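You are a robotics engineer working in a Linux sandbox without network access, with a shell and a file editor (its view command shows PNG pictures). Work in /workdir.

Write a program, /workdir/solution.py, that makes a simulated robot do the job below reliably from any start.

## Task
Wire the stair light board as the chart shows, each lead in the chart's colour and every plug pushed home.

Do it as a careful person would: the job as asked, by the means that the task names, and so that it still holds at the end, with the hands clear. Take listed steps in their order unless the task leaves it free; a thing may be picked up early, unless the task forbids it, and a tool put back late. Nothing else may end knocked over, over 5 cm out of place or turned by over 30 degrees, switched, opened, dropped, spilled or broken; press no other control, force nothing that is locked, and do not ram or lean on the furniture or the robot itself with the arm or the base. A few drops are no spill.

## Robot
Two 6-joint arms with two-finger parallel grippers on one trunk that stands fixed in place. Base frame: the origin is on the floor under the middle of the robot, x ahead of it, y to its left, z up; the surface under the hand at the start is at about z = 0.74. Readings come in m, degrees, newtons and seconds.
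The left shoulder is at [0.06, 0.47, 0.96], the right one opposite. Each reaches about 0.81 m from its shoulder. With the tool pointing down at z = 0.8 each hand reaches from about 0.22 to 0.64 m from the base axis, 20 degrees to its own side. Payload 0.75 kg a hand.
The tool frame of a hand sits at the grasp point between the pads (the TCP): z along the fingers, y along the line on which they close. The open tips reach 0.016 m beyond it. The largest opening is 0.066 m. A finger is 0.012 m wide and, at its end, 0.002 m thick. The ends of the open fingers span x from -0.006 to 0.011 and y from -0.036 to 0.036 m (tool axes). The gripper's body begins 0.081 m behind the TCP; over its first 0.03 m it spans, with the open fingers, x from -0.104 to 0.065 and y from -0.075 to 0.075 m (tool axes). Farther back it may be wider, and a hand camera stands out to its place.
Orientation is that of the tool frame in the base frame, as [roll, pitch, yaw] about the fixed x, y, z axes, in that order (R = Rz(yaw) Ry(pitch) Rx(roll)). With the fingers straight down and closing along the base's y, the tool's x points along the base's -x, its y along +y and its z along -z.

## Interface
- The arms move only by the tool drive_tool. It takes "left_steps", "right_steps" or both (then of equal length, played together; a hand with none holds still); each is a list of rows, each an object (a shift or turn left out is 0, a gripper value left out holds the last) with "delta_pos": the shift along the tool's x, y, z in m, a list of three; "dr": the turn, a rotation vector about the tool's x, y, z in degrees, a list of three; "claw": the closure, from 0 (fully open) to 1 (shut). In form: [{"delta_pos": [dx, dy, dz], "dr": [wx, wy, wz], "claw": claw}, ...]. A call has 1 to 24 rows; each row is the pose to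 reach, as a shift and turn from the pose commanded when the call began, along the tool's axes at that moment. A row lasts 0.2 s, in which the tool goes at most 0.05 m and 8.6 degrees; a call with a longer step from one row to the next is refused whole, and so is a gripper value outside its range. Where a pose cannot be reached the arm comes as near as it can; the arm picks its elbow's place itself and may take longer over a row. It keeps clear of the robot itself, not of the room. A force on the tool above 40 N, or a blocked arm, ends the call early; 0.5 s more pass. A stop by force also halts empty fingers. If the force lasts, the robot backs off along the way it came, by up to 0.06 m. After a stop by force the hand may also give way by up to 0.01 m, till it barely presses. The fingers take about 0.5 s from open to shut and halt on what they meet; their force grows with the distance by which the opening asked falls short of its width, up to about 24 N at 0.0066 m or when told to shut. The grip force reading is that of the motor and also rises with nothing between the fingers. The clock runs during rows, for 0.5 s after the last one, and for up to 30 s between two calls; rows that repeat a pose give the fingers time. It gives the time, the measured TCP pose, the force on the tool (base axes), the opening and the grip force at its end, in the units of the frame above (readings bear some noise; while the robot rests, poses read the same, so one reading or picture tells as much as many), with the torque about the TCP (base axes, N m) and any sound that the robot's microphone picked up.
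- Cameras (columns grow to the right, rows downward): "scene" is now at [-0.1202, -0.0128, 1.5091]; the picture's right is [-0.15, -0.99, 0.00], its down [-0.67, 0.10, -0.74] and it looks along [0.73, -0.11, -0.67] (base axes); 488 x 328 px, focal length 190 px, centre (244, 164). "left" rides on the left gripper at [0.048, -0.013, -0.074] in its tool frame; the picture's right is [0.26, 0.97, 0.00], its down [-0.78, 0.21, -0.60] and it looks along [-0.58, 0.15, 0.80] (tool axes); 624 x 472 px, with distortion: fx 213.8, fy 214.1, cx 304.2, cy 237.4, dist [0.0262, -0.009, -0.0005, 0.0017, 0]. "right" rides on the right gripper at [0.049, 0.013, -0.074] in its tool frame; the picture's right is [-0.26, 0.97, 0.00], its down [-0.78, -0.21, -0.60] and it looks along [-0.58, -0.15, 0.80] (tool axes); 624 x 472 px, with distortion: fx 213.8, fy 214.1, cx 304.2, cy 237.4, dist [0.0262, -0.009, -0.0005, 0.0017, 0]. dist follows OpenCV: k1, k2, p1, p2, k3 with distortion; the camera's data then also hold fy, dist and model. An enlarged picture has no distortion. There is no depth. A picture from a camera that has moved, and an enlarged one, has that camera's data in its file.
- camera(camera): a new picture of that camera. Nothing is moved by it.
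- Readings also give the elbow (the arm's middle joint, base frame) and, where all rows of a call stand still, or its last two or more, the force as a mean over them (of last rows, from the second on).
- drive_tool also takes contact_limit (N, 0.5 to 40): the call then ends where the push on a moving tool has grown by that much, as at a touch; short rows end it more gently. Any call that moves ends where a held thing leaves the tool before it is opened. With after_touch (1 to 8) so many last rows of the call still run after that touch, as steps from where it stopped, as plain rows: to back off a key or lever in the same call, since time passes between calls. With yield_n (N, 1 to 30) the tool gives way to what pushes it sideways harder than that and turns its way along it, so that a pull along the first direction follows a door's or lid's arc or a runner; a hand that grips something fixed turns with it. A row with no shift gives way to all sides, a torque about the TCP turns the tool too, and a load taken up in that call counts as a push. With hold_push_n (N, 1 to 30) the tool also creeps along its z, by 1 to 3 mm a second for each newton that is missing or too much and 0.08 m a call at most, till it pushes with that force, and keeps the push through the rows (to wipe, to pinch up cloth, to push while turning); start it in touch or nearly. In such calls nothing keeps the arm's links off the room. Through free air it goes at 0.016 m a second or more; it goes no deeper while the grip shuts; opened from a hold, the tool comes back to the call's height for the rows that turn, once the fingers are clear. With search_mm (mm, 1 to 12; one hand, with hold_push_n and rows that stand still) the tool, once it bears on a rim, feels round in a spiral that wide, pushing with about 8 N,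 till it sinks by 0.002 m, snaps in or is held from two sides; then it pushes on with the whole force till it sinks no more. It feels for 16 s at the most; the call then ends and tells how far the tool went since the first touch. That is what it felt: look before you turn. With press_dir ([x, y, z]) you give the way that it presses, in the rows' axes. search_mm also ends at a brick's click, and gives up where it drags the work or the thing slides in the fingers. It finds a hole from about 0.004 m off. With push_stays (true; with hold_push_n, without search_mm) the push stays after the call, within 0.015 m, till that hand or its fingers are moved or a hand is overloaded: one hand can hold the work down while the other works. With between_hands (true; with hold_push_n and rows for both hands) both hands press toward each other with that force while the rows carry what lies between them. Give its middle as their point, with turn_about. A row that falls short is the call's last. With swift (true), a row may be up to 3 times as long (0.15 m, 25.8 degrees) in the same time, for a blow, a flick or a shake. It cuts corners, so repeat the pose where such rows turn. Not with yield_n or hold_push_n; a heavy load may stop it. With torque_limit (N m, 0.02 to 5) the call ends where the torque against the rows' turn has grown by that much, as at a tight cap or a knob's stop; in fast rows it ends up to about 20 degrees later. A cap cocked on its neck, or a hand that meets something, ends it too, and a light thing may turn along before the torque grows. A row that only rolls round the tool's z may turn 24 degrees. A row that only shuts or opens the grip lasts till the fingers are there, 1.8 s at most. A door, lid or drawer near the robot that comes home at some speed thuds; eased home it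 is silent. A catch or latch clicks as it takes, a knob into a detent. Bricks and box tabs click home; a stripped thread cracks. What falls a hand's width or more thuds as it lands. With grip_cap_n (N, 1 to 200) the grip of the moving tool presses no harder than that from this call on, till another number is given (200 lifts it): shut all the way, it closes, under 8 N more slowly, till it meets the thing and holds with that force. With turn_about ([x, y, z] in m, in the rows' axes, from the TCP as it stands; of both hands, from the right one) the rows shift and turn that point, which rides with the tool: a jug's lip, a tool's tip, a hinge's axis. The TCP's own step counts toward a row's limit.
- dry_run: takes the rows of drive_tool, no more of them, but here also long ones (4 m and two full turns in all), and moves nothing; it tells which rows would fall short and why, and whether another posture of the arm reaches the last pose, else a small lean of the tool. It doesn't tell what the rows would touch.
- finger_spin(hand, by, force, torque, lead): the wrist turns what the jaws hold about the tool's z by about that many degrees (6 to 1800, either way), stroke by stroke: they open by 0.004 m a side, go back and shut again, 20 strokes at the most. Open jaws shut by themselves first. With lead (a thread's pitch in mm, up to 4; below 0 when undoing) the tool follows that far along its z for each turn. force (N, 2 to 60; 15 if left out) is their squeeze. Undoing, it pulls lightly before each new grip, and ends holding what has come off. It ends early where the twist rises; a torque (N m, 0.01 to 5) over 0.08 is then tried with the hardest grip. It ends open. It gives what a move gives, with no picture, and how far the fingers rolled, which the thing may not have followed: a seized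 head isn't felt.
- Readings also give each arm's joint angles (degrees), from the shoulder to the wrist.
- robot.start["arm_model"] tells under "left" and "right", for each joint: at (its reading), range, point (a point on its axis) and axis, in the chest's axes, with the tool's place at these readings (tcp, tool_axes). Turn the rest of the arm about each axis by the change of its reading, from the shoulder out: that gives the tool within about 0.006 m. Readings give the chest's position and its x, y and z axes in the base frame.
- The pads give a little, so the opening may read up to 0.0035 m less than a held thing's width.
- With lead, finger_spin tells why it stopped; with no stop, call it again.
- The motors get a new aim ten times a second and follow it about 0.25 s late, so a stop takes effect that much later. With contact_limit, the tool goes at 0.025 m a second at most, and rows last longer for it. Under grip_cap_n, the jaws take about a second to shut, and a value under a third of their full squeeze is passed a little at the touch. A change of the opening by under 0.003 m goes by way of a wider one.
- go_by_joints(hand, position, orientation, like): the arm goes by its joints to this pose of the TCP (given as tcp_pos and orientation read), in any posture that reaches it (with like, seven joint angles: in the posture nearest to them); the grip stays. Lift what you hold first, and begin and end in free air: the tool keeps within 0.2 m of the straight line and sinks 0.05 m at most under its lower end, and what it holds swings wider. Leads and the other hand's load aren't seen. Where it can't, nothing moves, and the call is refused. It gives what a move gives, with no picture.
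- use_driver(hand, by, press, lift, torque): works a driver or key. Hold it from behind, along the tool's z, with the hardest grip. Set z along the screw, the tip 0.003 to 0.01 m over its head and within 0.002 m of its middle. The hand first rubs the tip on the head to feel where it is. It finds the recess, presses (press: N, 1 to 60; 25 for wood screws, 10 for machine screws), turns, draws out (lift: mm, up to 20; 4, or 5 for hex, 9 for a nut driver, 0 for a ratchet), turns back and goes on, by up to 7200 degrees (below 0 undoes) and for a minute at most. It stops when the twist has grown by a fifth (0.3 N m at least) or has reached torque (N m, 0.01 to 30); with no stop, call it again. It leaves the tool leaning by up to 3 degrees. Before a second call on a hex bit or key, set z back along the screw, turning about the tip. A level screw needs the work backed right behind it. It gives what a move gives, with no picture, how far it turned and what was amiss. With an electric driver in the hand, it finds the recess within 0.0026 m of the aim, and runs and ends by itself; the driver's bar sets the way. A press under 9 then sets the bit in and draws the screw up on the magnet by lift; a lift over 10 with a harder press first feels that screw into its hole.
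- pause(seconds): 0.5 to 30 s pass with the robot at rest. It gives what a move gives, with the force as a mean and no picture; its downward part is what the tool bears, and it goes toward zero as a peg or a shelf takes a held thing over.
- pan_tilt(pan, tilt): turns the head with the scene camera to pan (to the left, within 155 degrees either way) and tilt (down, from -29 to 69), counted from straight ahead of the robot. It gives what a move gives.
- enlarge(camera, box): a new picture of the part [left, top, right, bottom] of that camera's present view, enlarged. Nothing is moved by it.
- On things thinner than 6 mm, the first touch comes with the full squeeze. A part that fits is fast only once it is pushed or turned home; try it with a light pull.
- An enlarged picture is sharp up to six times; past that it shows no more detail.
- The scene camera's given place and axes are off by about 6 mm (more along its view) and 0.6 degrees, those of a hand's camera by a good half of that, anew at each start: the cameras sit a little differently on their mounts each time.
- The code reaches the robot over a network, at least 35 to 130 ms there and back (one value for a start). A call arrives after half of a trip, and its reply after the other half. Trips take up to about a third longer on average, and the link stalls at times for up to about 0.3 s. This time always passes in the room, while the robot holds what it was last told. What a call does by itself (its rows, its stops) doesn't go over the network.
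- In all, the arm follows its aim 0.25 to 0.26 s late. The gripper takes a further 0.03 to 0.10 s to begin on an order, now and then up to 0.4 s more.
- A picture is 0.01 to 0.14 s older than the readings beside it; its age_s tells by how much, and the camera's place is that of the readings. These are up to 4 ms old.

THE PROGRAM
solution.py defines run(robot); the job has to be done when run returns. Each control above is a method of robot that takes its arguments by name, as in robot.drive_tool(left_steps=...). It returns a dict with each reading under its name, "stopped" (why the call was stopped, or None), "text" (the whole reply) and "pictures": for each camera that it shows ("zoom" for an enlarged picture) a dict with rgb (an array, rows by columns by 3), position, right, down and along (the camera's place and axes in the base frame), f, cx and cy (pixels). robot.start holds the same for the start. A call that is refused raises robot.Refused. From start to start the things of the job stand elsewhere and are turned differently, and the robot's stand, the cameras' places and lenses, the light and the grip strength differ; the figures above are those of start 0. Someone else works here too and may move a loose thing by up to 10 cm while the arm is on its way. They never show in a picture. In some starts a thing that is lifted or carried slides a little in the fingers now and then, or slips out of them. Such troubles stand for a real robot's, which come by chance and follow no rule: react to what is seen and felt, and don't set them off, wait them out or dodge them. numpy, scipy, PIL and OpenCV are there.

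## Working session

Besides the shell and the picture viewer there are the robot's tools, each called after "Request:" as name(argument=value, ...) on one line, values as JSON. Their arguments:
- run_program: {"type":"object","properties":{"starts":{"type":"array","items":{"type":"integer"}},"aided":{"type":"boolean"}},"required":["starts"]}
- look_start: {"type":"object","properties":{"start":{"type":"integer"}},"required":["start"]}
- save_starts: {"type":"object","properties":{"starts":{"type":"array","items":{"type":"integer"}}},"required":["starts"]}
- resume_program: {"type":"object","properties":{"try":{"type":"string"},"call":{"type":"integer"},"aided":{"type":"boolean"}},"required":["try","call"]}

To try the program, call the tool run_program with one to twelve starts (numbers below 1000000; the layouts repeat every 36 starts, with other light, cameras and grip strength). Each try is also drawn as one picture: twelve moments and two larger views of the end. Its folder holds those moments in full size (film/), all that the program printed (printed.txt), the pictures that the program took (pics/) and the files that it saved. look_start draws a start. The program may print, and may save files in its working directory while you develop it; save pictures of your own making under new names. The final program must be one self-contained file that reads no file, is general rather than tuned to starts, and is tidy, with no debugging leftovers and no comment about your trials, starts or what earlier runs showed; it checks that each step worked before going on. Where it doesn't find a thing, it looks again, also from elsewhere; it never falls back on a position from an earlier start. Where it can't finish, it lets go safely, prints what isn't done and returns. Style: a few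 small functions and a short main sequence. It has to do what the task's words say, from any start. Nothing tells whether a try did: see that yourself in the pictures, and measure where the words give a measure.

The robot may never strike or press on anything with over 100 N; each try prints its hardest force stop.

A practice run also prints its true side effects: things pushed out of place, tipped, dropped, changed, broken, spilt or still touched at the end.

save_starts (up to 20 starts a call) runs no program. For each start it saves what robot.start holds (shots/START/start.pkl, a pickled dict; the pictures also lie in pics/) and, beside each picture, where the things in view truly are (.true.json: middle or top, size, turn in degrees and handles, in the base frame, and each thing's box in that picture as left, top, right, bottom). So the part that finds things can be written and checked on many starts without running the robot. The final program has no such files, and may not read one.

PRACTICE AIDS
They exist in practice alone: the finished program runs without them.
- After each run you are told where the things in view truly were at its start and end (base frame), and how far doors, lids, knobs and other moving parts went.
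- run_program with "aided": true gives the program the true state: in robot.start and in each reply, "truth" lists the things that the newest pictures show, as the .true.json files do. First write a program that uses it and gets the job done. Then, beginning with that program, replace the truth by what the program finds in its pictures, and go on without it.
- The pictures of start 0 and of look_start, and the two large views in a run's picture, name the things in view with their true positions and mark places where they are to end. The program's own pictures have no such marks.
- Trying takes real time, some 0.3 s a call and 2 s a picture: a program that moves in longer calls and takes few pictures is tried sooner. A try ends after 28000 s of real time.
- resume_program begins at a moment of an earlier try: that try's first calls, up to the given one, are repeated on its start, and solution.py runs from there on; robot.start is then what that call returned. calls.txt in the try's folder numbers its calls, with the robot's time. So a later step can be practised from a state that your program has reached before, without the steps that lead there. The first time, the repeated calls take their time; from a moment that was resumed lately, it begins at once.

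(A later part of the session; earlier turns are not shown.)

```bash
cd /workdir && cat src/e_plan.py src/g_main.py
```

```text
# ---------------------------------------------------------------- planning

PAD, GAP = np.array([0.0025, 0, 0.0105]), 0.02
TETHER, LANDINGS = 0.22, (0.095, 0.12, 0.145)
RISKY, HOPELESS = 10, 25

# Where the free plug's pin hangs when a lead is held by its other plug.
HANG_AHEAD, HANG_DROP = 0.05, 0.215

ANY_ANGLE = range(50, 141, 10)


def block(x, y, z, step=0.01):
    """Points on the faces of a box."""
    ticks = [np.linspace(low, high, 2 + int((high - low) / step)) for low, high in (x, y, z)]
    points = np.stack(np.meshgrid(*ticks), -1).reshape(-1, 3)
    return points[np.any((points == points.min(axis=0)) | (points == points.max(axis=0)), axis=1)]


# The right hand with some room round it: fingers, rail, the two cameras and the body.
FINGERS = np.array([[x, side * y, 0.016 - t] for t in np.linspace(0, 0.09, 16) for side in (-1, 1)
                    for x in np.linspace(-0.006 - 0.14 * t, 0.011 + 0.12 * t, 4)
                    for y in (GAP / 2, GAP / 2 + 0.002 + 0.41 * t)])
HAND_POINTS = np.concatenate([
    FINGERS, block((-0.039, 0.039), (-0.079, 0.079), (-0.11, -0.077)),
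    block((0.035, 0.07), (-0.007, 0.033), (-0.1, -0.068)), block((-0.116, -0.03), (-0.029, 0.029), (-0.135, -0.09)),
    block((-0.045, 0.045), (-0.045, 0.045), (-0.245, -0.11), 0.02)])


class Grasp(NamedTuple):
    """How a hand takes a plug: the way that the fingers cross it and their angle to its pin."""
    cost: float
    hand: str
    across: np.ndarray
    angle: float
    q: np.ndarray


class Plan(NamedTuple):
    """A plug, how it is picked up, how it is held in its socket, and where the lead's other plug is laid."""
    cost: float
    plug: Plug = None
    pick: Grasp = None
    socket: str = None
    seat: Grasp = None
    trail: np.ndarray = None


def best(plans):
    return min(plans, key=lambda plan: plan.cost, default=Plan(np.inf))


def crowding(hand, pose, obstacles):
    """The cost of the hand's being at this pose among the things on the table."""
    points = apply(pose @ MIRROR[hand], HAND_POINTS) + 0.0015 * UP
    hard, soft, cables = (np.maximum(height_at(heights, points) - points[:, 2], 0) for heights in obstacles)
    return HOPELESS * (hard.max() > 0) + 200 * hard.max() + norm(soft) / 0.05 + min(norm(cables) / 0.015, 12)


def grasp_pose(scene, plug, across, angle):
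    """The tool's pose on a plug, a little behind its middle, and how far the floor keeps the pads off its axis."""
    across = unit(across - (across @ plug.way) * plug.way)
    z = np.cos(angle) * plug.way + np.sin(angle) * across
    x = np.sin(angle) * plug.way - np.cos(angle) * across
    axes = np.array([x, np.cross(z, x), z]).T
    pose = frame(plug.middle - 0.005 * plug.way - axes @ PAD, axes)
    floor = min(scene.floor(plug.middle), plug.middle[2] - RADIUS)
    lift = max(0, floor + 0.0005 - apply(pose, FINGERS)[:, 2].min()) / max(0.5, -across[2])
    return shifted(pose, -lift * across), lift


def grasps(scene, hand, plug, obstacles, choices):
    """Those of the choices, each a cost, a way across and an angle, that the hand can take."""
    found, sunk = [], max(0, scene.floor(plug.middle) + RADIUS - plug.middle[2]) * UP
    for cost, across, angle in choices:
        pose, lift = grasp_pose(scene, plug, across, angle)
        q = inverse(hand, pose)
        if leeway(q) > 4 and lift < 0.0055:
            cost += crowding(hand, shifted(pose, sunk), obstacles) + (lift / 0.0035) ** 4
            cost += (8 / leeway(q)) ** 2 + np.exp(-(q[4] / 0.15) ** 2)
            cost += sum(2 * np.exp(-norm(q - failed) ** 2 / 0.1) for by, failed in scene.setbacks if by == hand)
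            found += [Grasp(cost, hand, across, angle, q)] * bool(cost < HOPELESS)
    return found


def upright_grasps(scene, hand, plug, obstacles):
    """The grasps with which a hand can push on a standing plug; best along the arm, where it is stiff."""
    return grasps(scene, hand, plug, obstacles, [
        ((swing / 35) ** 2 + ((angle - 40) / 25) ** 2,
         level(bearing(hand, plug.middle) + np.radians(swing)), np.radians(angle))
        for swing in range(-75, 76, 15) for angle in range(30, 56, 5)])


def picks(scene, hand, plug, obstacles, angles=range(60, 111, 10)):
    """The grasps with which a hand can take a plug that lies, or one that stands in a socket."""
    if stands(plug):
        return upright_grasps(scene, hand, plug, obstacles)
    down = unit(plug.way[2] * plug.way - UP)
    return grasps(scene, hand, plug, obstacles, [
        ((roll / 16) ** 2, turn(np.radians(roll) * plug.way) @ down, np.radians(angle))
        for roll in (0, -8, 8, -16, 16) for angle in angles])


def heading(grasp):
    """The azimuth in which the cable leaves the hand, counted on through the turns of the wrist."""
    q = grasp.q
    rough = MIRROR[grasp.hand][1, 1] * (q[0] - q[5] - q[3] * np.cos(q[4]))
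    return rough + wrapped(azimuth_of(forward(grasp.hand, q)[:3, 1]) - np.pi / 2 - rough)


def pair_up(scene, plug, picks, socket, seats, anchor=None):
    """The pick and the seat that go best together: with little to tip, and no cable wound round the hand."""
    if not picks or not seats:
        return Plan(np.inf)
    tipping = np.abs(np.subtract.outer([g.angle for g in picks], [g.angle for g in seats]))
    costs = np.add.outer([g.cost for g in picks], [g.cost for g in seats])
    costs += (tipping / np.radians(30)) ** 2 + HOPELESS * (tipping > np.radians(51))
    if anchor:
        before, after = (azimuth_of(scene.socket(anchor) - end) for end in (plug.middle, scene.socket(socket)))
        first, last = (np.array([heading(g) for g in group]) for group in (picks, seats))
        wound = np.subtract.outer(wrapped(before - first) + first + wrapped(after - before), last)
        costs += np.minimum((wound / 2.2) ** 4, 8)
    i, j = np.unravel_index(costs.argmin(), costs.shape)
    return Plan(costs[i, j], plug, picks[i], socket, seats[j])


def openings(scene, sockets, also=()):
    """For each hand and each of the sockets, the grasps with which it could push a plug in there."""
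    return [(hand, socket, upright_grasps(scene, hand, scene.seated(socket), scene.obstacles(scene.seated(socket), also)))
            for hand in HANDS for socket in sockets]


def plan_into(scene, plug, openings, obstacles, anchor=None):
    """How a plug best goes through one of the openings."""
    options = {hand: picks(scene, hand, plug, obstacles) for hand in {hand for hand, _, seats in openings if seats}}
    return best(pair_up(scene, plug, options[hand], socket, seats, anchor) for hand, socket, seats in openings if seats)


def lying_at(scene, point, way):
    return Plug(np.r_[point[:2], scene.floor(point) + RADIUS], way)


def roughness(scene, plug, obstacles):
    """The cost of what stands or falls away round a place where a plug is to lie."""
    axes = np.array([plug.way, np.cross(UP, plug.way), UP])
    around = plug.middle + block((-0.03, 0.03), (-0.02, 0.02), (0, 0), 0.005) @ axes
    heights = np.maximum(height_at(obstacles.hard, around), height_at(obstacles.cables, around))
    steps = np.abs(heights - (plug.middle[2] - RADIUS))
    return np.mean(np.minimum(steps / 0.001, 15)) + HOPELESS * (plug.middle[0] < scene.near_edge())


def entanglement(scene, plug):
    """The cost of laying a plug down on or near the leads that lie on the table."""
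    leads = [other.middle - back * other.way for _, other in scene.loose for back in (0, 0.04, 0.08, 0.12)]
    return max((6 * np.exp(-(norm(point - plug.middle) / 0.045) ** 2) for point in leads), default=0)


def trails(scene, socket, other):
    """The cost of each way in which a lead may trail from its first socket, wherever about there its plug lands."""
    onward, ways = openings(scene, [other], [socket]), [level(np.radians(angle)) for angle in range(0, 360, 20)]
    others = np.maximum(scene.obstacles(scene.seated(socket)).soft, scene.cables)
    costs = np.zeros((len(ways), len(LANDINGS)))
    for (i, way), (j, distance) in itertools.product(enumerate(ways), enumerate(LANDINGS)):
        plug = lying_at(scene, scene.socket(socket) + distance * way, way)
        obstacles = scene.obstacles(plug, [socket])
        crossed = height_at(others, scene.socket(socket) + np.outer(np.linspace(0.02, distance + 0.05, 40), way))
        costs[i, j] = (roughness(scene, plug, obstacles) + entanglement(scene, plug)
                       + 200 * np.mean(np.maximum(crossed - BOARD_Z - 0.015, 0)))
        if costs[i, j] < HOPELESS:
            costs[i, j] += plan_into(scene, plug, onward, obstacles, socket).cost
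    costs = np.minimum(costs, HOPELESS) @ [0.25, 0.45, 0.3]
    return list(zip((costs + (np.roll(costs, 1) + np.roll(costs, -1)) / 2) / 4, ways))


def touch_down(scene, socket, seat, trail):
    """Where the pads are when the hanging plug of a lead that is to trail this way touches down."""
    landing = scene.socket(socket) + 0.145 * trail
    return np.r_[landing[:2], scene.floor(landing) + HANG_DROP] - HANG_AHEAD * seat.across


def plan_first(scene, wire, plugs):
    """How a lead with these plugs best goes into one of the wire's sockets, its other plug being laid down handy."""
    after = scene.without(plugs)
    options = {socket: trails(after, socket, other) for socket, other in itertools.permutations(wire.ends)}
    side = sum(SOCKETS[end][0] for end in wire.ends)

    def trail_for(socket, seat):
        def strain(way):
            reach = norm(touch_down(scene, socket, seat, way) - shoulder(seat.hand))
            return (angle_between(way, seat.across) / 2) ** 6 + (max(0, reach - 0.68) / 0.025) ** 2

        return min(((cost + strain(way), way) for cost, way in options[socket]), key=lambda option: option[0])

    choices = [(hand, socket, [seat._replace(cost=seat.cost + trail_for(socket, seat)[0]
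                                             + 3 * (MIRROR[hand][1, 1] * side < -0.01)) for seat in seats])
               for hand, socket, seats in openings(after, wire.ends)]
    plan = best(plan_into(scene, plug, choices, scene.obstacles(plug)) for plug in plugs)
    return plan._replace(trail=trail_for(plan.socket, plan.seat)[1]) if plan.seat else plan


def side_by_side(plug, other):
    return norm(other.middle - plug.middle) < 0.06


def leads_of(plugs):
    """The plugs in groups: those that lie side by side belong to one lead."""
    groups = {tuple(side_by_side(plug, other) for other in plugs) for plug in plugs}
    return [list(itertools.compress(plugs, group)) for group in groups]


def plan_any(scene, plugs):
    """The easiest way to get hold of one of these plugs."""
    return best(Plan(grasp.cost, plug, grasp) for plug in plugs for hand in HANDS
                for grasp in picks(scene, hand, plug, scene.obstacles(plug), ANY_ANGLE))


def plan_rest(scene, arm, wire):
    """Where the held plug is best laid down, its cable toward its other end, to be taken up again for the wire."""
    anchor = scene.anchor(wire)
    centre = scene.socket(anchor) if anchor else apply(arm.pose(), PAD)
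    onward = openings(scene, [end for end in wire.ends if end != anchor])
    held = angle_between(arm.held.way, UP)
    angles = [angle for angle in ANY_ANGLE if -6 < angle - np.degrees(held) < 45]
    plans = []
    for distance, way in itertools.product(LANDINGS, map(level, np.radians(range(0, 360, 20)))):
        plug = lying_at(scene, centre + distance * way, way)
        obstacles = scene.obstacles(plug)
        options = picks(scene, arm.hand, plug, obstacles, angles)
        if options:
            cost = roughness(scene, plug, obstacles)
            cost += min(plan_into(scene, plug, onward, obstacles, anchor).cost, HOPELESS)
            plans += [Plan(cost + grasp.cost + 4 * (grasp.angle - held) ** 2 + norm(grasp.q - arm.joints()), plug, grasp)
                      for grasp in options]
    return best(plans)

# ---------------------------------------------------------------- the job

def fetch(rig, scene, wire, plan):
    """Move a plug that lies badly to a better place."""
    note('FETCH', told_plan(scene, plan))
    arm = rig.arms[plan.pick.hand]
    pick_up(arm, scene, wire.colour, plan)
    if not scene.anchor(wire):
        draw_clear(arm, scene, wire.colour)
    put_down(arm, scene, wire)
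    let_go(arm)


def first_plug(rig, scene, wire):
    if not scene.lying(wire.colour):
        search(rig, scene, [np.array([0.48, scene.board[1, 3] + y, TABLE_Z]) for y in (0.35, 0, -0.35)])
    plugs = scene.lying(wire.colour)
    plan = best(plan_first(scene, wire, lead) for lead in leads_of(plugs))
    note('PLAN', told_plan(scene, plan))
    if plan.cost > HOPELESS:
        plan = plan_any(scene, plugs)
        if not plan.pick:
            raise Trouble(f'no {wire.colour} lead is within reach')
        return fetch(rig, scene, wire, plan)
    scene.strangers[wire] = [plug for plug in plugs if not side_by_side(plug, plan.plug)]
    arm = rig.arms[plan.pick.hand]
    pick_up(arm, scene, wire.colour, plan)
    draw_clear(arm, scene, wire.colour)
    lay_out(arm, scene, plan)
    plug_in(arm, scene, wire.colour, plan)


def lay_again(rig, scene, wire, anchor):
    """Pull a lead's first plug again, to lay its other plug down better."""
    plan = plan_first(scene, wire, [scene.seated(anchor)])
    note('LAY AGAIN', told_plan(scene, plan))
    if not plan.pick:
        raise Trouble(f'the plug in {anchor} cannot be pulled')
    arm = rig.arms[plan.pick.hand]
    pick_up(arm, scene, wire.colour, plan)
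    scene.home.remove(anchor)
    draw_out(arm, (0, 12, 22, 27, 30, 15, 32, 15, 34))
    scene.standing.remove(anchor)
    lay_out(arm, scene, plan)
    plug_in(arm, scene, wire.colour, plan)


def free_end(scene, wire, anchor):
    """The loose plug of the lead that is plugged in here: it is near, it lies anew and it has no twin."""
    plugs = scene.lying(wire.colour)
    near = [plug for plug in plugs if norm(plug.middle - scene.socket(anchor)) < TETHER
            and all(norm(plug.middle - other.middle) > 0.008 for other in scene.strangers[wire])]
    return min(near, default=None, key=lambda plug: norm(plug.middle - scene.socket(anchor))
               + 0.1 * sum(side_by_side(plug, other) for other in plugs))


def second_plug(rig, scene, wire, anchor):
    if not free_end(scene, wire, anchor):
        search(rig, scene, [scene.socket(anchor)])
    plug = free_end(scene, wire, anchor)
    note('LANDED', plug and (mm(plug.moved(inv(scene.board)).middle), mm(norm(plug.middle - scene.socket(anchor))), np.degrees(azimuth_of(plug.moved(inv(scene.board)).way)).round()))
    way_out = plan_any(scene, [plug] if plug else [])
    if way_out.cost > RISKY + 5 * scene.layings or len(scene.setbacks) > 3:
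        scene.setbacks, scene.layings = [], scene.layings + 1
        return lay_again(rig, scene, wire, anchor)
    plan = plan_into(scene, plug, openings(scene, set(wire.ends) - {anchor}), scene.obstacles(plug), anchor)
    note('PLAN', told_plan(scene, plan))
    if plan.cost > HOPELESS or plan.pick.cost > max(RISKY, way_out.cost + 5):
        return fetch(rig, scene, wire, way_out)
    arm = rig.arms[plan.pick.hand]
    pick_up(arm, scene, wire.colour, plan, anchor)
    carry_low(arm, scene, plan.seat.q, over_socket(arm, scene, plan), anchor)
    plug_in(arm, scene, wire.colour, plan)


def press(rig, scene, wire, socket):
    """Take hold of a plug that stands in its socket and push it home."""
    plan = plan_any(scene, [scene.seated(socket)])
    note('PRESS', told_plan(scene, plan))
    if not plan.pick:
        raise Trouble(f'the plug in {socket} cannot be reached')
    arm = rig.arms[plan.pick.hand]
    pick_up(arm, scene, wire.colour, plan)
    if not finish(arm, scene, wire.colour, socket, scene.socket(socket)):
        raise Trouble(f'the plug in {socket} did not go home')
    let_go(arm)


def next_step(rig, scene, wire):
    half_in = [end for end in wire.ends if end in scene.standing and end not in scene.home]
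    if half_in:
        press(rig, scene, wire, half_in[0])
    elif scene.anchor(wire):
        second_plug(rig, scene, wire, scene.anchor(wire))
    else:
        first_plug(rig, scene, wire)


def withdraw(arm, scene, wire):
    """Get the hand empty and out of the way, whatever has happened."""
    if arm.held and arm.reading('width') > 0.002:
        with suppress(Trouble):
            draw_out(arm)
            put_down(arm, scene, wire)
    for _ in range(3):
        with suppress(Trouble):
            if arm.held:
                let_go(arm)
    park(arm)


def lay_wire(rig, scene, wire):
    """Work on one wire, looking the table over after each step, till both its plugs are home."""
    scene.setbacks, scene.layings = [], 0
    for _ in range(10):
        if scene.home.issuperset(wire.ends):
            return
        snap(rig, scene)
        try:
            next_step(rig, scene, wire)
        except Trouble as trouble:
            print(f'{wire.colour} lead: {trouble}')
            note('TROUBLE', trouble)
            scene.setbacks.append(scene.trying)
        for arm in rig.arms.values():
            withdraw(arm, scene, wire)
        survey(rig, scene)


def set_up(rig):
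    """Move the arms out of view, calibrate on the board, read the chart and find the leads."""
    for arm in rig.arms.values():
        park(arm)
    board = calibrate(rig, find_board(rig))
    for arm in rig.arms.values():
        park(arm)
    scene = Scene(board, *read_chart(rig, board))
    survey(rig, scene)
    return scene


def run(robot):
    rig = Rig(robot)
    try:
        scene = set_up(rig)
    except Trouble as trouble:
        print(f'Nothing is wired: {trouble}.')
        return
    for wire in scene.wires * 2:
        lay_wire(rig, scene, wire)
    missing = [socket for socket in SOCKETS if socket not in scene.home]
    print(f'Not done: no plug is home in {", ".join(missing)}.' if missing else 'All the leads are plugged home.')
```

```bash
cd /workdir && cat src/f_work.py src/z_dev.py build.py
```

```text
# ---------------------------------------------------------------- picking up and carrying


def column(hand, q):
    """The joint angles that lift the hand straight up from these, over all that stands on the table."""
    pose = forward(hand, q)
    x, y, z = apply(pose, PAD)
    return [joints_near(hand, q, pose[:3, :3], PAD, np.array([x, y, max(z, height)])) for height in (0.88, 0.98)]


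def joints_for(hand, q, pose):
    return joints_near(hand, q, pose[:3, :3], PAD, apply(pose, PAD))


def backed_off(pose, distance):
    return shifted(pose, -distance * pose[:3, 2])


def go_to(arm, goal):
    """Bring the hand to these joint angles: up, across and down."""
    arm.travel([*column(arm.hand, arm.joints()), *column(arm.hand, goal)[::-1], goal], 0.045)


def park(arm):
    """Rise and go to the parking place by the joints, which also makes the command exact again after a stop."""
    for _ in range(3):
        with suppress(Trouble):
            if apply(arm.pose(), PAD)[2] < 0.95:
                arm.travel(column(arm.hand, arm.joints()), 0.045)
            if not np.allclose(arm.command + arm.offsets, PARKED):
                arm.swing(PARKED)


def search(rig, scene, centres):
    """Look for loose plugs from above these places, with the hands' cameras."""
    obstacles = scene.obstacles(Plug(np.zeros(3), UP))
    for arm, centre in itertools.product(rig.arms.values(), centres):
        toward = bearing(arm.hand, centre)
        pose = hand_pose(np.r_[centre[:2], 1.02] - 0.06 * level(toward), toward, 0.3)
        q = joints_for(arm.hand, np.clip(inverse(arm.hand, pose), JOINT_LOW + 0.1, JOINT_HIGH - 0.1), pose)
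        reached = forward(arm.hand, q)
        if norm(reached[:3, 3] - pose[:3, 3]) < 0.02 and crowding(arm.hand, reached, obstacles) < 1:
            go_to(arm, inverse(arm.hand, backed_off(reached, 0.01)))
            add_loose(arm.look(centre, 0.2), scene)
            park(arm)


def hover(arm, scene, plug, grasp):
    scene.trying = (arm.hand, grasp.q)
    pose = backed_off(grasp_pose(scene, plug, grasp.across, grasp.angle)[0], 0.03)
    go_to(arm, joints_for(arm.hand, grasp.q, pose))


def rest_height(way):
    """How high over its floor the middle of a plug is that lies flat or, held up by its cable, on its front."""
    return RADIUS * norm(way[:2]) + BODY / 2 * abs(way[2])


def locate(arm, scene, colour, plug):
    """A plug on the table or in a socket, as the hand's camera shows it."""
    view = arm.look(plug.middle, 0.036)
    floor = plug.middle[2] - rest_height(plug.way)

    def prior(fit):
        height = (fit.middle[2] - floor - rest_height(fit.way)) / 0.0015
        if stands(plug):
            return 2 * np.arcsinh([height / 2, *(fit.middle - plug.middle)[:2] / 0.0005, *fit.way[:2] / 0.04])
        return 2 * np.arcsinh([height, max(0, fit.way[2]) / 0.03])

    fit, share = fit_plug(view, colour, plug, prior)
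    if share < 0.93 and not stands(plug):
        seen = [other for other in loose_plugs(view, scene, colour) if norm(other.middle - plug.middle) < 0.025]
        ways = [(guess, unit(sign * level(azimuth_of(guess.way)) - dip * UP))
                for guess in (fit, *seen) for sign in (1, -1) for dip in (0, 0.3, 0.6)]
        guesses = [Plug(view.on_level(view.project(guess.middle), floor + rest_height(way)), way) for guess, way in ways]
        fit, share = max([(fit, share)] + [fit_plug(view, colour, guess, prior) for guess in guesses],
                         key=lambda result: result[1])
    note('locate', mm(fit.middle - plug.middle), fit.way.round(2), round(share, 2), truth_gap(arm.rig, fit))
    if share < 0.55:
        raise Trouble(f'the {colour} plug is not where it was seen')
    return fit


def check_hold(arm):
    if not 0.008 < arm.reading('width') < 0.0135:
        raise Trouble(f'the {arm.hand} hand does not hold the plug')


def close_on(arm, scene, plug, grasp):
    """Close in on a plug from a hover and grip it."""
    pose = grasp_pose(scene, plug, grasp.across, grasp.angle)[0]
    arm.settle(pose[:3, :3], PAD, apply(backed_off(pose, 0.014), PAD), 0.002, 0.004)
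    arm.settle(pose[:3, :3], PAD, apply(pose, PAD), 0.0015, 0.0012)
    miss = apply(arm.pose(), PAD) - apply(pose, PAD)
    note('at grasp', mm([miss @ plug.way, miss @ pose[:3, 1], miss @ grasp.across]))
    if abs(miss @ plug.way) > 0.0045 or abs(miss @ pose[:3, 1]) > 0.003 or miss @ grasp.across < -0.003:
        raise Trouble('the fingers did not get round the plug')
    arm.grip(0)
    held = plug.moved(inv(arm.pose()))
    arm.held, arm.freshly_held = Plug(held.middle * [1, 0, 1], unit(held.way * [1, 0, 1])), True
    note('gripped', arm.reading('width'), told(arm.held))
    check_hold(arm)


def pick_up(arm, scene, colour, plan, anchor=None):
    """Look at the plan's plug from near by, choose the grasp anew and take the plug."""
    plug, pick = plan.plug, plan.pick
    arm.grip(GAP)
    for leave_to_change in (10, 10, 0.25):
        hover(arm, scene, plug, pick)
        plug, before = locate(arm, scene, colour, plug), pick
        scene.loose = [(c, plug if c == colour and norm(p.middle - plug.middle) < 0.025 else p) for c, p in scene.loose]
        options = [grasp._replace(cost=grasp.cost + 0.5 * (norm(grasp.q - before.q) > 0.1))
                   for grasp in picks(scene, arm.hand, plug, scene.obstacles(plug), ANY_ANGLE)
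                   if norm(grasp.q - before.q) < leave_to_change]
        pick = (pair_up(scene, plug, options, plan.socket, [plan.seat], anchor) if plan.seat
                else best(Plan(grasp.cost, plug, grasp) for grasp in options)).pick
        if not pick:
            raise Trouble(f'the fingers cannot get at the {colour} plug')
        if norm(pick.q - before.q) < 0.25:
            return close_on(arm, scene, plug, pick)


def carry(arm, goal, places, turned, pace):
    """Take the pads through some places, the hand having made these parts of its turn to the goal's axes."""
    here, path = arm.joints(), []
    for place, part in zip(places, turned):
        q = here + part * (goal - here)
        path.append(joints_near(arm.hand, q, forward(arm.hand, q)[:3, :3], PAD, place))
    arm.travel(path, pace)


def draw_clear(arm, scene, colour):
    """A cable that lies against the board may be caught under its edge: draw it away before lifting it."""
    held = arm.held.moved(arm.pose())
    cable = np.array([plug.middle - back * plug.way for plug in scene.lying(colour) if side_by_side(plug, held)
                      for back in np.linspace(0.03, 0.12, 10)]).reshape(-1, 3)
    against = np.all(np.abs(apply(inv(scene.board), cable)[:, :2]) < BOARD_HALF + 0.012, axis=1)
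    if held.middle[2] < BOARD_Z - 0.01 and against.any():
        away = np.sign(apply(inv(scene.board), held.middle)[0]) * scene.board[:3, 0]
        note('DRAW CLEAR')
        carry(arm, arm.joints(), apply(arm.pose(), PAD) + 0.025 * UP + np.outer([0.015, 0.08, 0.16], away), [0] * 3, 0.02)


def over_socket(arm, scene, plan):
    """Where the pads are when the pin is a little over the socket."""
    return scene.socket(plan.socket) + 0.022 * UP + forward(arm.hand, plan.seat.q)[:3, :3] @ (PAD - arm.held.tip)


def lay_out(arm, scene, plan):
    """Lift the lead clear, let its hanging plug come to rest and touch down, and lay it out toward the socket."""
    start, end = apply(arm.pose(), PAD), over_socket(arm, scene, plan)
    spot = touch_down(scene, plan.socket, plan.seat, plan.trail)
    lifted, high = (np.r_[place[:2], 1.125] for place in (start, spot))
    carry(arm, plan.seat.q, [(start + lifted) / 2, lifted, (lifted + high) / 2, high], [0, 0, 0.5, 1], 0.035)
    arm.rig.call('pause', seconds=4.5)
    check_hold(arm)
    note('hang', hang(arm, scene, plan))
    parts = np.linspace(0, 1, 7)[:, None]
    carry(arm, plan.seat.q, spot + (end - spot) * parts ** [1, 1, 1.5], np.ones(len(parts)), 0.022)


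def carry_low(arm, scene, goal, end, anchor):
    """Carry a plug to a place over the things on the board, as high as its cable allows."""
    places = np.linspace(apply(arm.pose(), PAD), end, 5)
    spans = norm((places - scene.socket(anchor))[:, :2], axis=1) if anchor else 0
    places[:, 2] = scene.board[2, 3] + np.clip(0.03 + np.sqrt(np.maximum(0.135 ** 2 - spans ** 2, 0)), 0.065, 0.11)
    carry(arm, goal, [*places, end], [0, 0.15, 0.4, 0.7, 1, 1], 0.025)


def let_go(arm):
    arm.relax()
    arm.grip(GAP)
    arm.held = None
    arm.travel([joints_for(arm.hand, arm.joints(), backed_off(arm.pose(), 0.05))], 0.025)


def put_down(arm, scene, wire):
    """Lower the held plug onto a free place where it can be picked up well."""
    plan = plan_rest(scene, arm, wire)
    note('PUT DOWN', told_plan(scene, plan))
    if plan.pick:
        pose = grasp_pose(scene, plan.plug, plan.pick.across, plan.pick.angle)[0]
        lowest = min(apply(pose, arm.held.tip)[2] - 0.002, apply(pose, arm.held.middle)[2] - RADIUS)
        place = apply(pose, PAD) + max(0.001, scene.floor(plan.plug.middle) + 0.001 - lowest) * UP
        carry_low(arm, scene, plan.pick.q, place + 0.01 * UP, scene.anchor(wire))
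        arm.settle(pose[:3, :3], PAD, place, 0.01, 0.002)


# ---------------------------------------------------------------- plugging in

def pivot_of(held):
    """The point of a held plug's axis that lies between the pads."""
    return held.middle + ((PAD - held.middle) @ held.way) * held.way


def swivelled(held, way, slide=0.0):
    pivot = pivot_of(held)
    return Plug(pivot + ((held.middle - pivot) @ held.way + slide) * way, way)


def see_held(arm, colour, hole, *guesses):
    """Measure how the plug sits between the fingers: as was thought, as one of the guesses, or slipped."""
    check_hold(arm)
    plug = arm.held.moved(arm.pose())
    view = arm.look([plug.middle - 0.025 * plug.way, plug.tip, hole], 0.012)
    tool = arm.pose_in(view)

    def fit_from(guess, play, handicap):
        def prior(fit):
            held = fit.moved(inv(tool))
            return [held.middle[1] / 0.001, held.way[1] / 0.02, np.cross(guess.way, held.way)[1] / play,
                    np.cross(guess.way, held.middle - guess.middle)[1] / 0.0006]

        fit, share = fit_plug(view, colour, guess.moved(tool), prior, tool)
        return share - handicap, fit.moved(inv(tool))

    fits = [fit_from(swivelled(guess, guess.way, slide), 0.012 if arm.freshly_held else 0.04, 5 * abs(slide))
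            for guess in (arm.held, *guesses) for slide in (0, 0.004, -0.004)]
    if max(share for share, _ in fits) < 0.77:
        fits += [fit_from(swivelled(arm.held, about(1, angle) @ UP, slide), 0.06, 0.08)
                 for slide in (0.004, -0.003, -0.01) for angle in np.radians(range(25, 131, 15))]
    share, held = max(fits, key=lambda result: result[0])
    note('held', told(held), [round(float(f[0]), 2) for f in fits[:6]] + [round(float(share), 2)] * (len(fits) > 6), truth_gap(arm.rig, held.moved(tool)))
    if share < 0.5:
        raise Trouble(f'the {colour} plug was not made out between the fingers')
    arm.held, arm.freshly_held = held, False
    return view


def line_up(arm, colour, hole, axes):
    """Look at the pin and the socket together; gives the socket's place as the camera has it."""
    arm.settle(axes, arm.held.tip, hole + 0.011 * UP, 0.005, 0.005)
    seen, share = fit_socket(see_held(arm, colour, hole), hole)
    note('socket', mm(seen - hole), round(share, 2), 'tip', mm(apply(arm.pose(), arm.held.tip) - seen))
    if share < 0.3:
        raise Trouble('the socket is not where it was seen')
    pivot = pivot_of(arm.held)
    if (not 0.025 < norm(arm.held.tip - pivot) < 0.042 or norm(pivot - PAD) > 0.008
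            or angle_between(axes @ arm.held.way, -UP) > 1):
        raise Trouble(f'the {colour} plug has slipped in the fingers')
    return seen


def depth_in(arm, hole):
    return hole[2] - apply(arm.pose(), arm.held.tip)[2]


def off_centre(arm, hole):
    return norm((apply(arm.pose(), arm.held.tip) - hole)[:2])


def set_in(arm, hole, axes):
    """Lower the pin onto the socket's rim and slide it on the way it slants, so that it drops into the mouth."""
    ahead = unit((axes @ arm.held.way - 0.15 * axes[:, 2]) * [1, 1, 0])
    arm.settle(axes, arm.held.tip, hole - 0.0012 * ahead + 0.003 * UP, 0.0011, 0.003)
    note('over', mm(apply(arm.pose(), arm.held.tip) - hole), ahead.round(1))
    for along in (-0.0012, 0, 0.0015):
        if depth_in(arm, hole) < 0.0025:
            arm.steer(axes, arm.held.tip, hole + along * ahead - 0.003 * UP, touching=True)
            note('set in', mm(apply(arm.pose(), arm.held.tip) - hole), truth_gap(arm.rig, arm.held.moved(arm.pose())))


def stand_up(arm, hole, axes):
    """With the pin in the socket's mouth, let the plug pivot upright in a light grip."""
    pivot, pointing = pivot_of(arm.held), axes @ arm.held.way
    length, outward = norm(arm.held.tip - pivot), -unit(pointing * [1, 1, 0])
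    slant = angle_between(pointing, -UP)
    arm.grip(0, force=7)
    for slant in np.linspace(slant, 0.04, 2 + int(slant / 0.13))[1:]:
        place = hole + (length - 0.0035) * (np.cos(slant) * UP + np.sin(slant) * outward)
        place[2] = min(place[2], apply(arm.pose(), pivot)[2] + 0.001)
        arm.steer(axes, pivot, place, touching=True)
    if (apply(arm.pose(), pivot) - place) @ outward > 0.002:
        arm.steer(axes, pivot, place, touching=True)
    arm.grip(0)
    note('vaulted', mm((apply(arm.pose(), pivot) - hole) @ outward))


def push_home(arm, hole):
    """Push the held plug straight down, harder and harder, till it snaps in; tells whether it did."""
    pivot, axes = pivot_of(arm.held), arm.pose()[:3, :3]
    axes = turn(0.6 * np.cross(axes @ arm.held.way, -UP)) @ axes
    arm.rig.snapped = False
    for force in (1, 4, 8, 11, 14, 17, 20, 23):
        place = apply(arm.pose(), pivot)
        aside = (hole - place) * [1, 1, 0]
        place += aside * max(0, 1 - 0.0005 / max(norm(aside), 1e-6))
        arm.bear(axes, pivot, place - 0.0035 * UP, force)
        note('push', force, mm(apply(arm.pose(), pivot) - hole), mm(depth_in(arm, hole)), arm.reading('force'), truth_gap(arm.rig, arm.held.moved(arm.pose())))
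        if arm.rig.snapped:
            arm.bear(axes, pivot, apply(arm.pose(), pivot) - 0.001 * UP, max(force, 10))
        grounded = apply(arm.pose(), FINGERS)[:, 2].min() < hole[2] + 0.0005
        if arm.rig.snapped or grounded or (force > 1 and depth_in(arm, hole) < 0.003):
            break
    return arm.rig.snapped


def draw_out(arm, forces=(0, 4, 10, 14)):
    """Draw the held plug straight up out of the socket, pulling with these forces in turn."""
    pose = arm.pose()
    for force in forces:
        with suppress(Trouble):
            arm.bear(pose[:3, :3], PAD, np.r_[apply(pose, PAD)[:2], apply(arm.pose(), PAD)[2] + 0.006], -force)
        note('pull', force, mm(arm.pose()[:3, 3] - pose[:3, 3]), arm.reading('force'))
        if arm.pose()[2, 3] > pose[2, 3] + 0.012:
            return
    raise Trouble('the plug does not come out')


def finish(arm, scene, colour, socket, hole):
    """Push a plug whose pin is in the socket home; tells whether it is far enough in to be left there."""
    scene.standing.add(socket)
    snapped = push_home(arm, hole)
    if not snapped or depth_in(arm, hole) < PIN - 0.003:
        see_held(arm, colour, hole)
    note('pushed', snapped, mm(depth_in(arm, hole)))
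    if depth_in(arm, hole) > PIN - (0.003 if snapped else 0.001):
        scene.home.add(socket)
    elif depth_in(arm, hole) < 0.007:
        scene.standing.remove(socket)
    return socket in scene.standing


def plug_in(arm, scene, colour, plan):
    hole, axes = scene.socket(plan.socket), forward(arm.hand, plan.seat.q)[:3, :3]
    scene.trying = (arm.hand, plan.seat.q)
    for _ in range(4):
        hole = line_up(arm, colour, hole, axes)
        set_in(arm, hole, axes)
        if off_centre(arm, hole) < 0.004 and angle_between(axes @ arm.held.way, -UP) > 0.14:
            stand_up(arm, hole, axes)
            way = unit((apply(inv(arm.pose()), hole - 0.004 * UP) - pivot_of(arm.held)) * [1, 0, 1])
            slanting, arm.held = arm.held, swivelled(arm.held, way, -0.002)
            see_held(arm, colour, hole, slanting)
        note('stood', mm(arm.held.moved(arm.pose()).tip - hole), np.degrees(angle_between(arm.held.moved(arm.pose()).way, -UP)).round())
        upright = angle_between(arm.pose()[:3, :3] @ arm.held.way, -UP) < 0.25
        if upright and off_centre(arm, hole) < 0.004 and finish(arm, scene, colour, plan.socket, hole):
            return let_go(arm)
        draw_out(arm)
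    raise Trouble(f'the {colour} plug did not go into {plan.socket}')

# ---------------------------------------------------------------- DEV ONLY
import pickle, time, base64, zlib, traceback
np.set_printoptions(precision=4, suppress=True, linewidth=220)
LOG, NOTES, VIEWS, SNAPS, WALL = [], [], [], {}, []
def note(*a): NOTES.append(f'[{len(LOG)}] ' + ' '.join(map(str, a)))
def mm(v): return np.round(1000 * np.asarray(v), 1)
def told(h): return '%s th %.0f piv %s' % (mm(h.middle), np.degrees(np.arctan2(h.way[0], h.way[2])), mm([(h.middle - PAD) @ h.way, np.cross(h.way, h.middle - PAD)[1]]))
def told_plan(sc, p):
    if not p.pick: return 'NONE'
    s = '%.1f %s %s th%.0f g%.0f (%.1f)' % (p.cost, p.pick.hand, p.plug.middle.round(3), np.degrees(p.pick.angle), np.degrees(np.arccos(min(1, -p.pick.across[2]))), p.pick.cost)
    if p.seat: s += ' -> %s b%.0f sw%.0f (%.1f)' % (p.socket, np.degrees(p.seat.angle), np.degrees(wrapped(azimuth_of(p.seat.across) - bearing(p.seat.hand, sc.socket(p.socket)))), p.seat.cost)
    return s + ('' if p.trail is None else ' L%s' % (apply(inv(sc.board), sc.socket(p.socket) + 0.115 * p.trail)[:2] * 1000).round())
def truth_gap(rig, plug):
    T = [t for t in rig.readings.get('truth') or [] if 'plug' in t['name']]
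    if not T: return ''
    c = plug.middle + 0.0025 * plug.way
    t = min(T, key=lambda t: norm(t['centre'] - c))
    return 'TRUE d%s z%.3f tilt %s/%.0f' % (mm(c - t['centre']).round(), t['centre'][2], t['tilt'], np.degrees(angle_between(plug.way, -UP)))
def hang(arm, scene, plan):
    out = []
    for k in range(1):
        pad = apply(arm.pose(), PAD); B = np.array([plan.seat.across, np.cross(UP, plan.seat.across), UP])
        out.append([mm(B @ (t['centre'] - pad)).round() for t in arm.rig.readings.get('truth') or [] if 'plug' in t['name'] and t['centre'][2] > 0.83 and norm(t['centre'] - pad) > 0.04])
    mate = sorted(scene.lying([c for c, p in scene.loose if norm(p.middle - plan.plug.middle) < 0.03][0]), key=lambda p: norm(p.middle - plan.plug.middle))[:2][-1] if not stands(plan.plug) else plan.plug
    return out, 'mate side', mm(np.cross(plan.plug.way, mate.middle - plan.plug.middle)[2]), 'trail', np.degrees(wrapped(azimuth_of(plan.trail) - azimuth_of(plan.seat.across))).round()
_call = Rig.call
def _logged(self, name, **k):
    t = time.time(); r = _call(self, name, **k); WALL.append((t, time.time()))
    LOG.append((name, k, {a: b for a, b in r.items() if a not in ('pictures',)}, {h: a.command.copy() for h, a in getattr(self, 'arms', {}).items()}))
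    if r.get('stopped'): note('STOPPED', r['stopped'][:200])
    if r.get('heard'): note('HEARD', r['heard'])
    return r
Rig.call = _logged
_vinit = View.__init__
def _vlog(self, picture, pose):
    _vinit(self, picture, pose); self.n = len(LOG); VIEWS.append(self)
View.__init__ = _vlog
def plain(x):
    if isinstance(x, tuple): return (type(x).__name__, [plain(y) for y in x])
    if isinstance(x, list): return [plain(y) for y in x]
    if isinstance(x, dict): return {(tuple(k) if isinstance(k, tuple) else k): plain(v) for k, v in x.items()}
    return x
def rich(x):
    if isinstance(x, tuple): return tuple(map(rich, x[1])) if x[0] == 'tuple' else globals()[x[0]](*map(rich, x[1]))
    if isinstance(x, list): return [rich(y) for y in x]
    if isinstance(x, dict): return {k: rich(v) for k, v in x.items()}
    return x
def snap(rig, scene):
    if SNAPS: dump()
    if sum('TROUBLE' in n for n in NOTES) >= MAXTROUBLE or len(LOG) > MAXCALLS: raise SystemError('dev limit')
    state = dict(mount=rig.scene_mount, lenses={c: {k: (v if k != 'rgb' else v.shape) for k, v in p.items()} for c, p in rig.lenses.items()},
                 arms={h: {k: v for k, v in a.__dict__.items() if k != 'rig'} for h, a in rig.arms.items()}, scene=scene.__dict__)
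    SNAPS[len(LOG)] = pickle.dumps(plain(state)); note('snap', len(scene.loose), 'loose', len(scene.standing), 'standing', len(scene.home), 'home', 't', rig.readings['time_s'])
def unsnap(robot, data):
    state = rich(pickle.loads(data))
    rig = Rig.__new__(Rig); rig.robot = robot; rig.readings = dict(robot.start); rig.scene_mount = state['mount']; rig.snapped = False
    rig.lenses = {c: dict(p, rgb=np.zeros(p['rgb'], np.uint8)) for c, p in state['lenses'].items()}
    rig.arms = {}
    for h, d in state['arms'].items():
        a = rig.arms[h] = Arm.__new__(Arm); a.__dict__.update(d); a.rig = rig
    scene = Scene.__new__(Scene); scene.__dict__.update(state['scene'])
    return rig, scene
def dump():
    pickle.dump(WALL, open('wall.pkl', 'wb')); pickle.dump(LOG, open('log.pkl', 'wb')); pickle.dump(SNAPS, open('snaps.pkl', 'wb')); open('notes.txt', 'w').write('\n'.join(NOTES) + '\n')
    pickle.dump([(v.n, cv2.imencode('.jpg', v.rgb, [cv2.IMWRITE_JPEG_QUALITY, 96, cv2.IMWRITE_JPEG_SAMPLING_FACTOR, cv2.IMWRITE_JPEG_SAMPLING_FACTOR_444])[1], v.pose, v.f, v.centre) for v in VIEWS], open('views.pkl', 'wb'))
_run = run
def run(robot):
    t = time.time()
    try: _run(robot)
    except Exception: note('CRASH', traceback.format_exc()); print(traceback.format_exc()[-400:])
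    finally: dump(); print(sum('TROUBLE' in n for n in NOTES), 'troubles', len(LOG), 'calls', round(time.time() - t), 's')
import sys,glob,base64,zlib,re
parts=[open(f).read() for f in sorted(glob.glob('src/[a-h]_*.py'))]
args=sys.argv[1:]
if args and args[0]=='final':
    src='\n'.join(parts); src=re.sub(r'(?m)^ *(note|snap)\(.*\n','',src); src=re.sub(r'\n{4,}','\n\n\n',src)
else:
    src='\n'.join(parts)+open('src/z_dev.py').read()
    for a in args:
        if a.endswith('.pkl'): src+='\nSNAP=%r\n'%base64.b64encode(zlib.compress(open(a,'rb').read())).decode()
        else: src+=open(a).read()
compile(src,'solution.py','exec'); open('solution.py','w').write(src)
```

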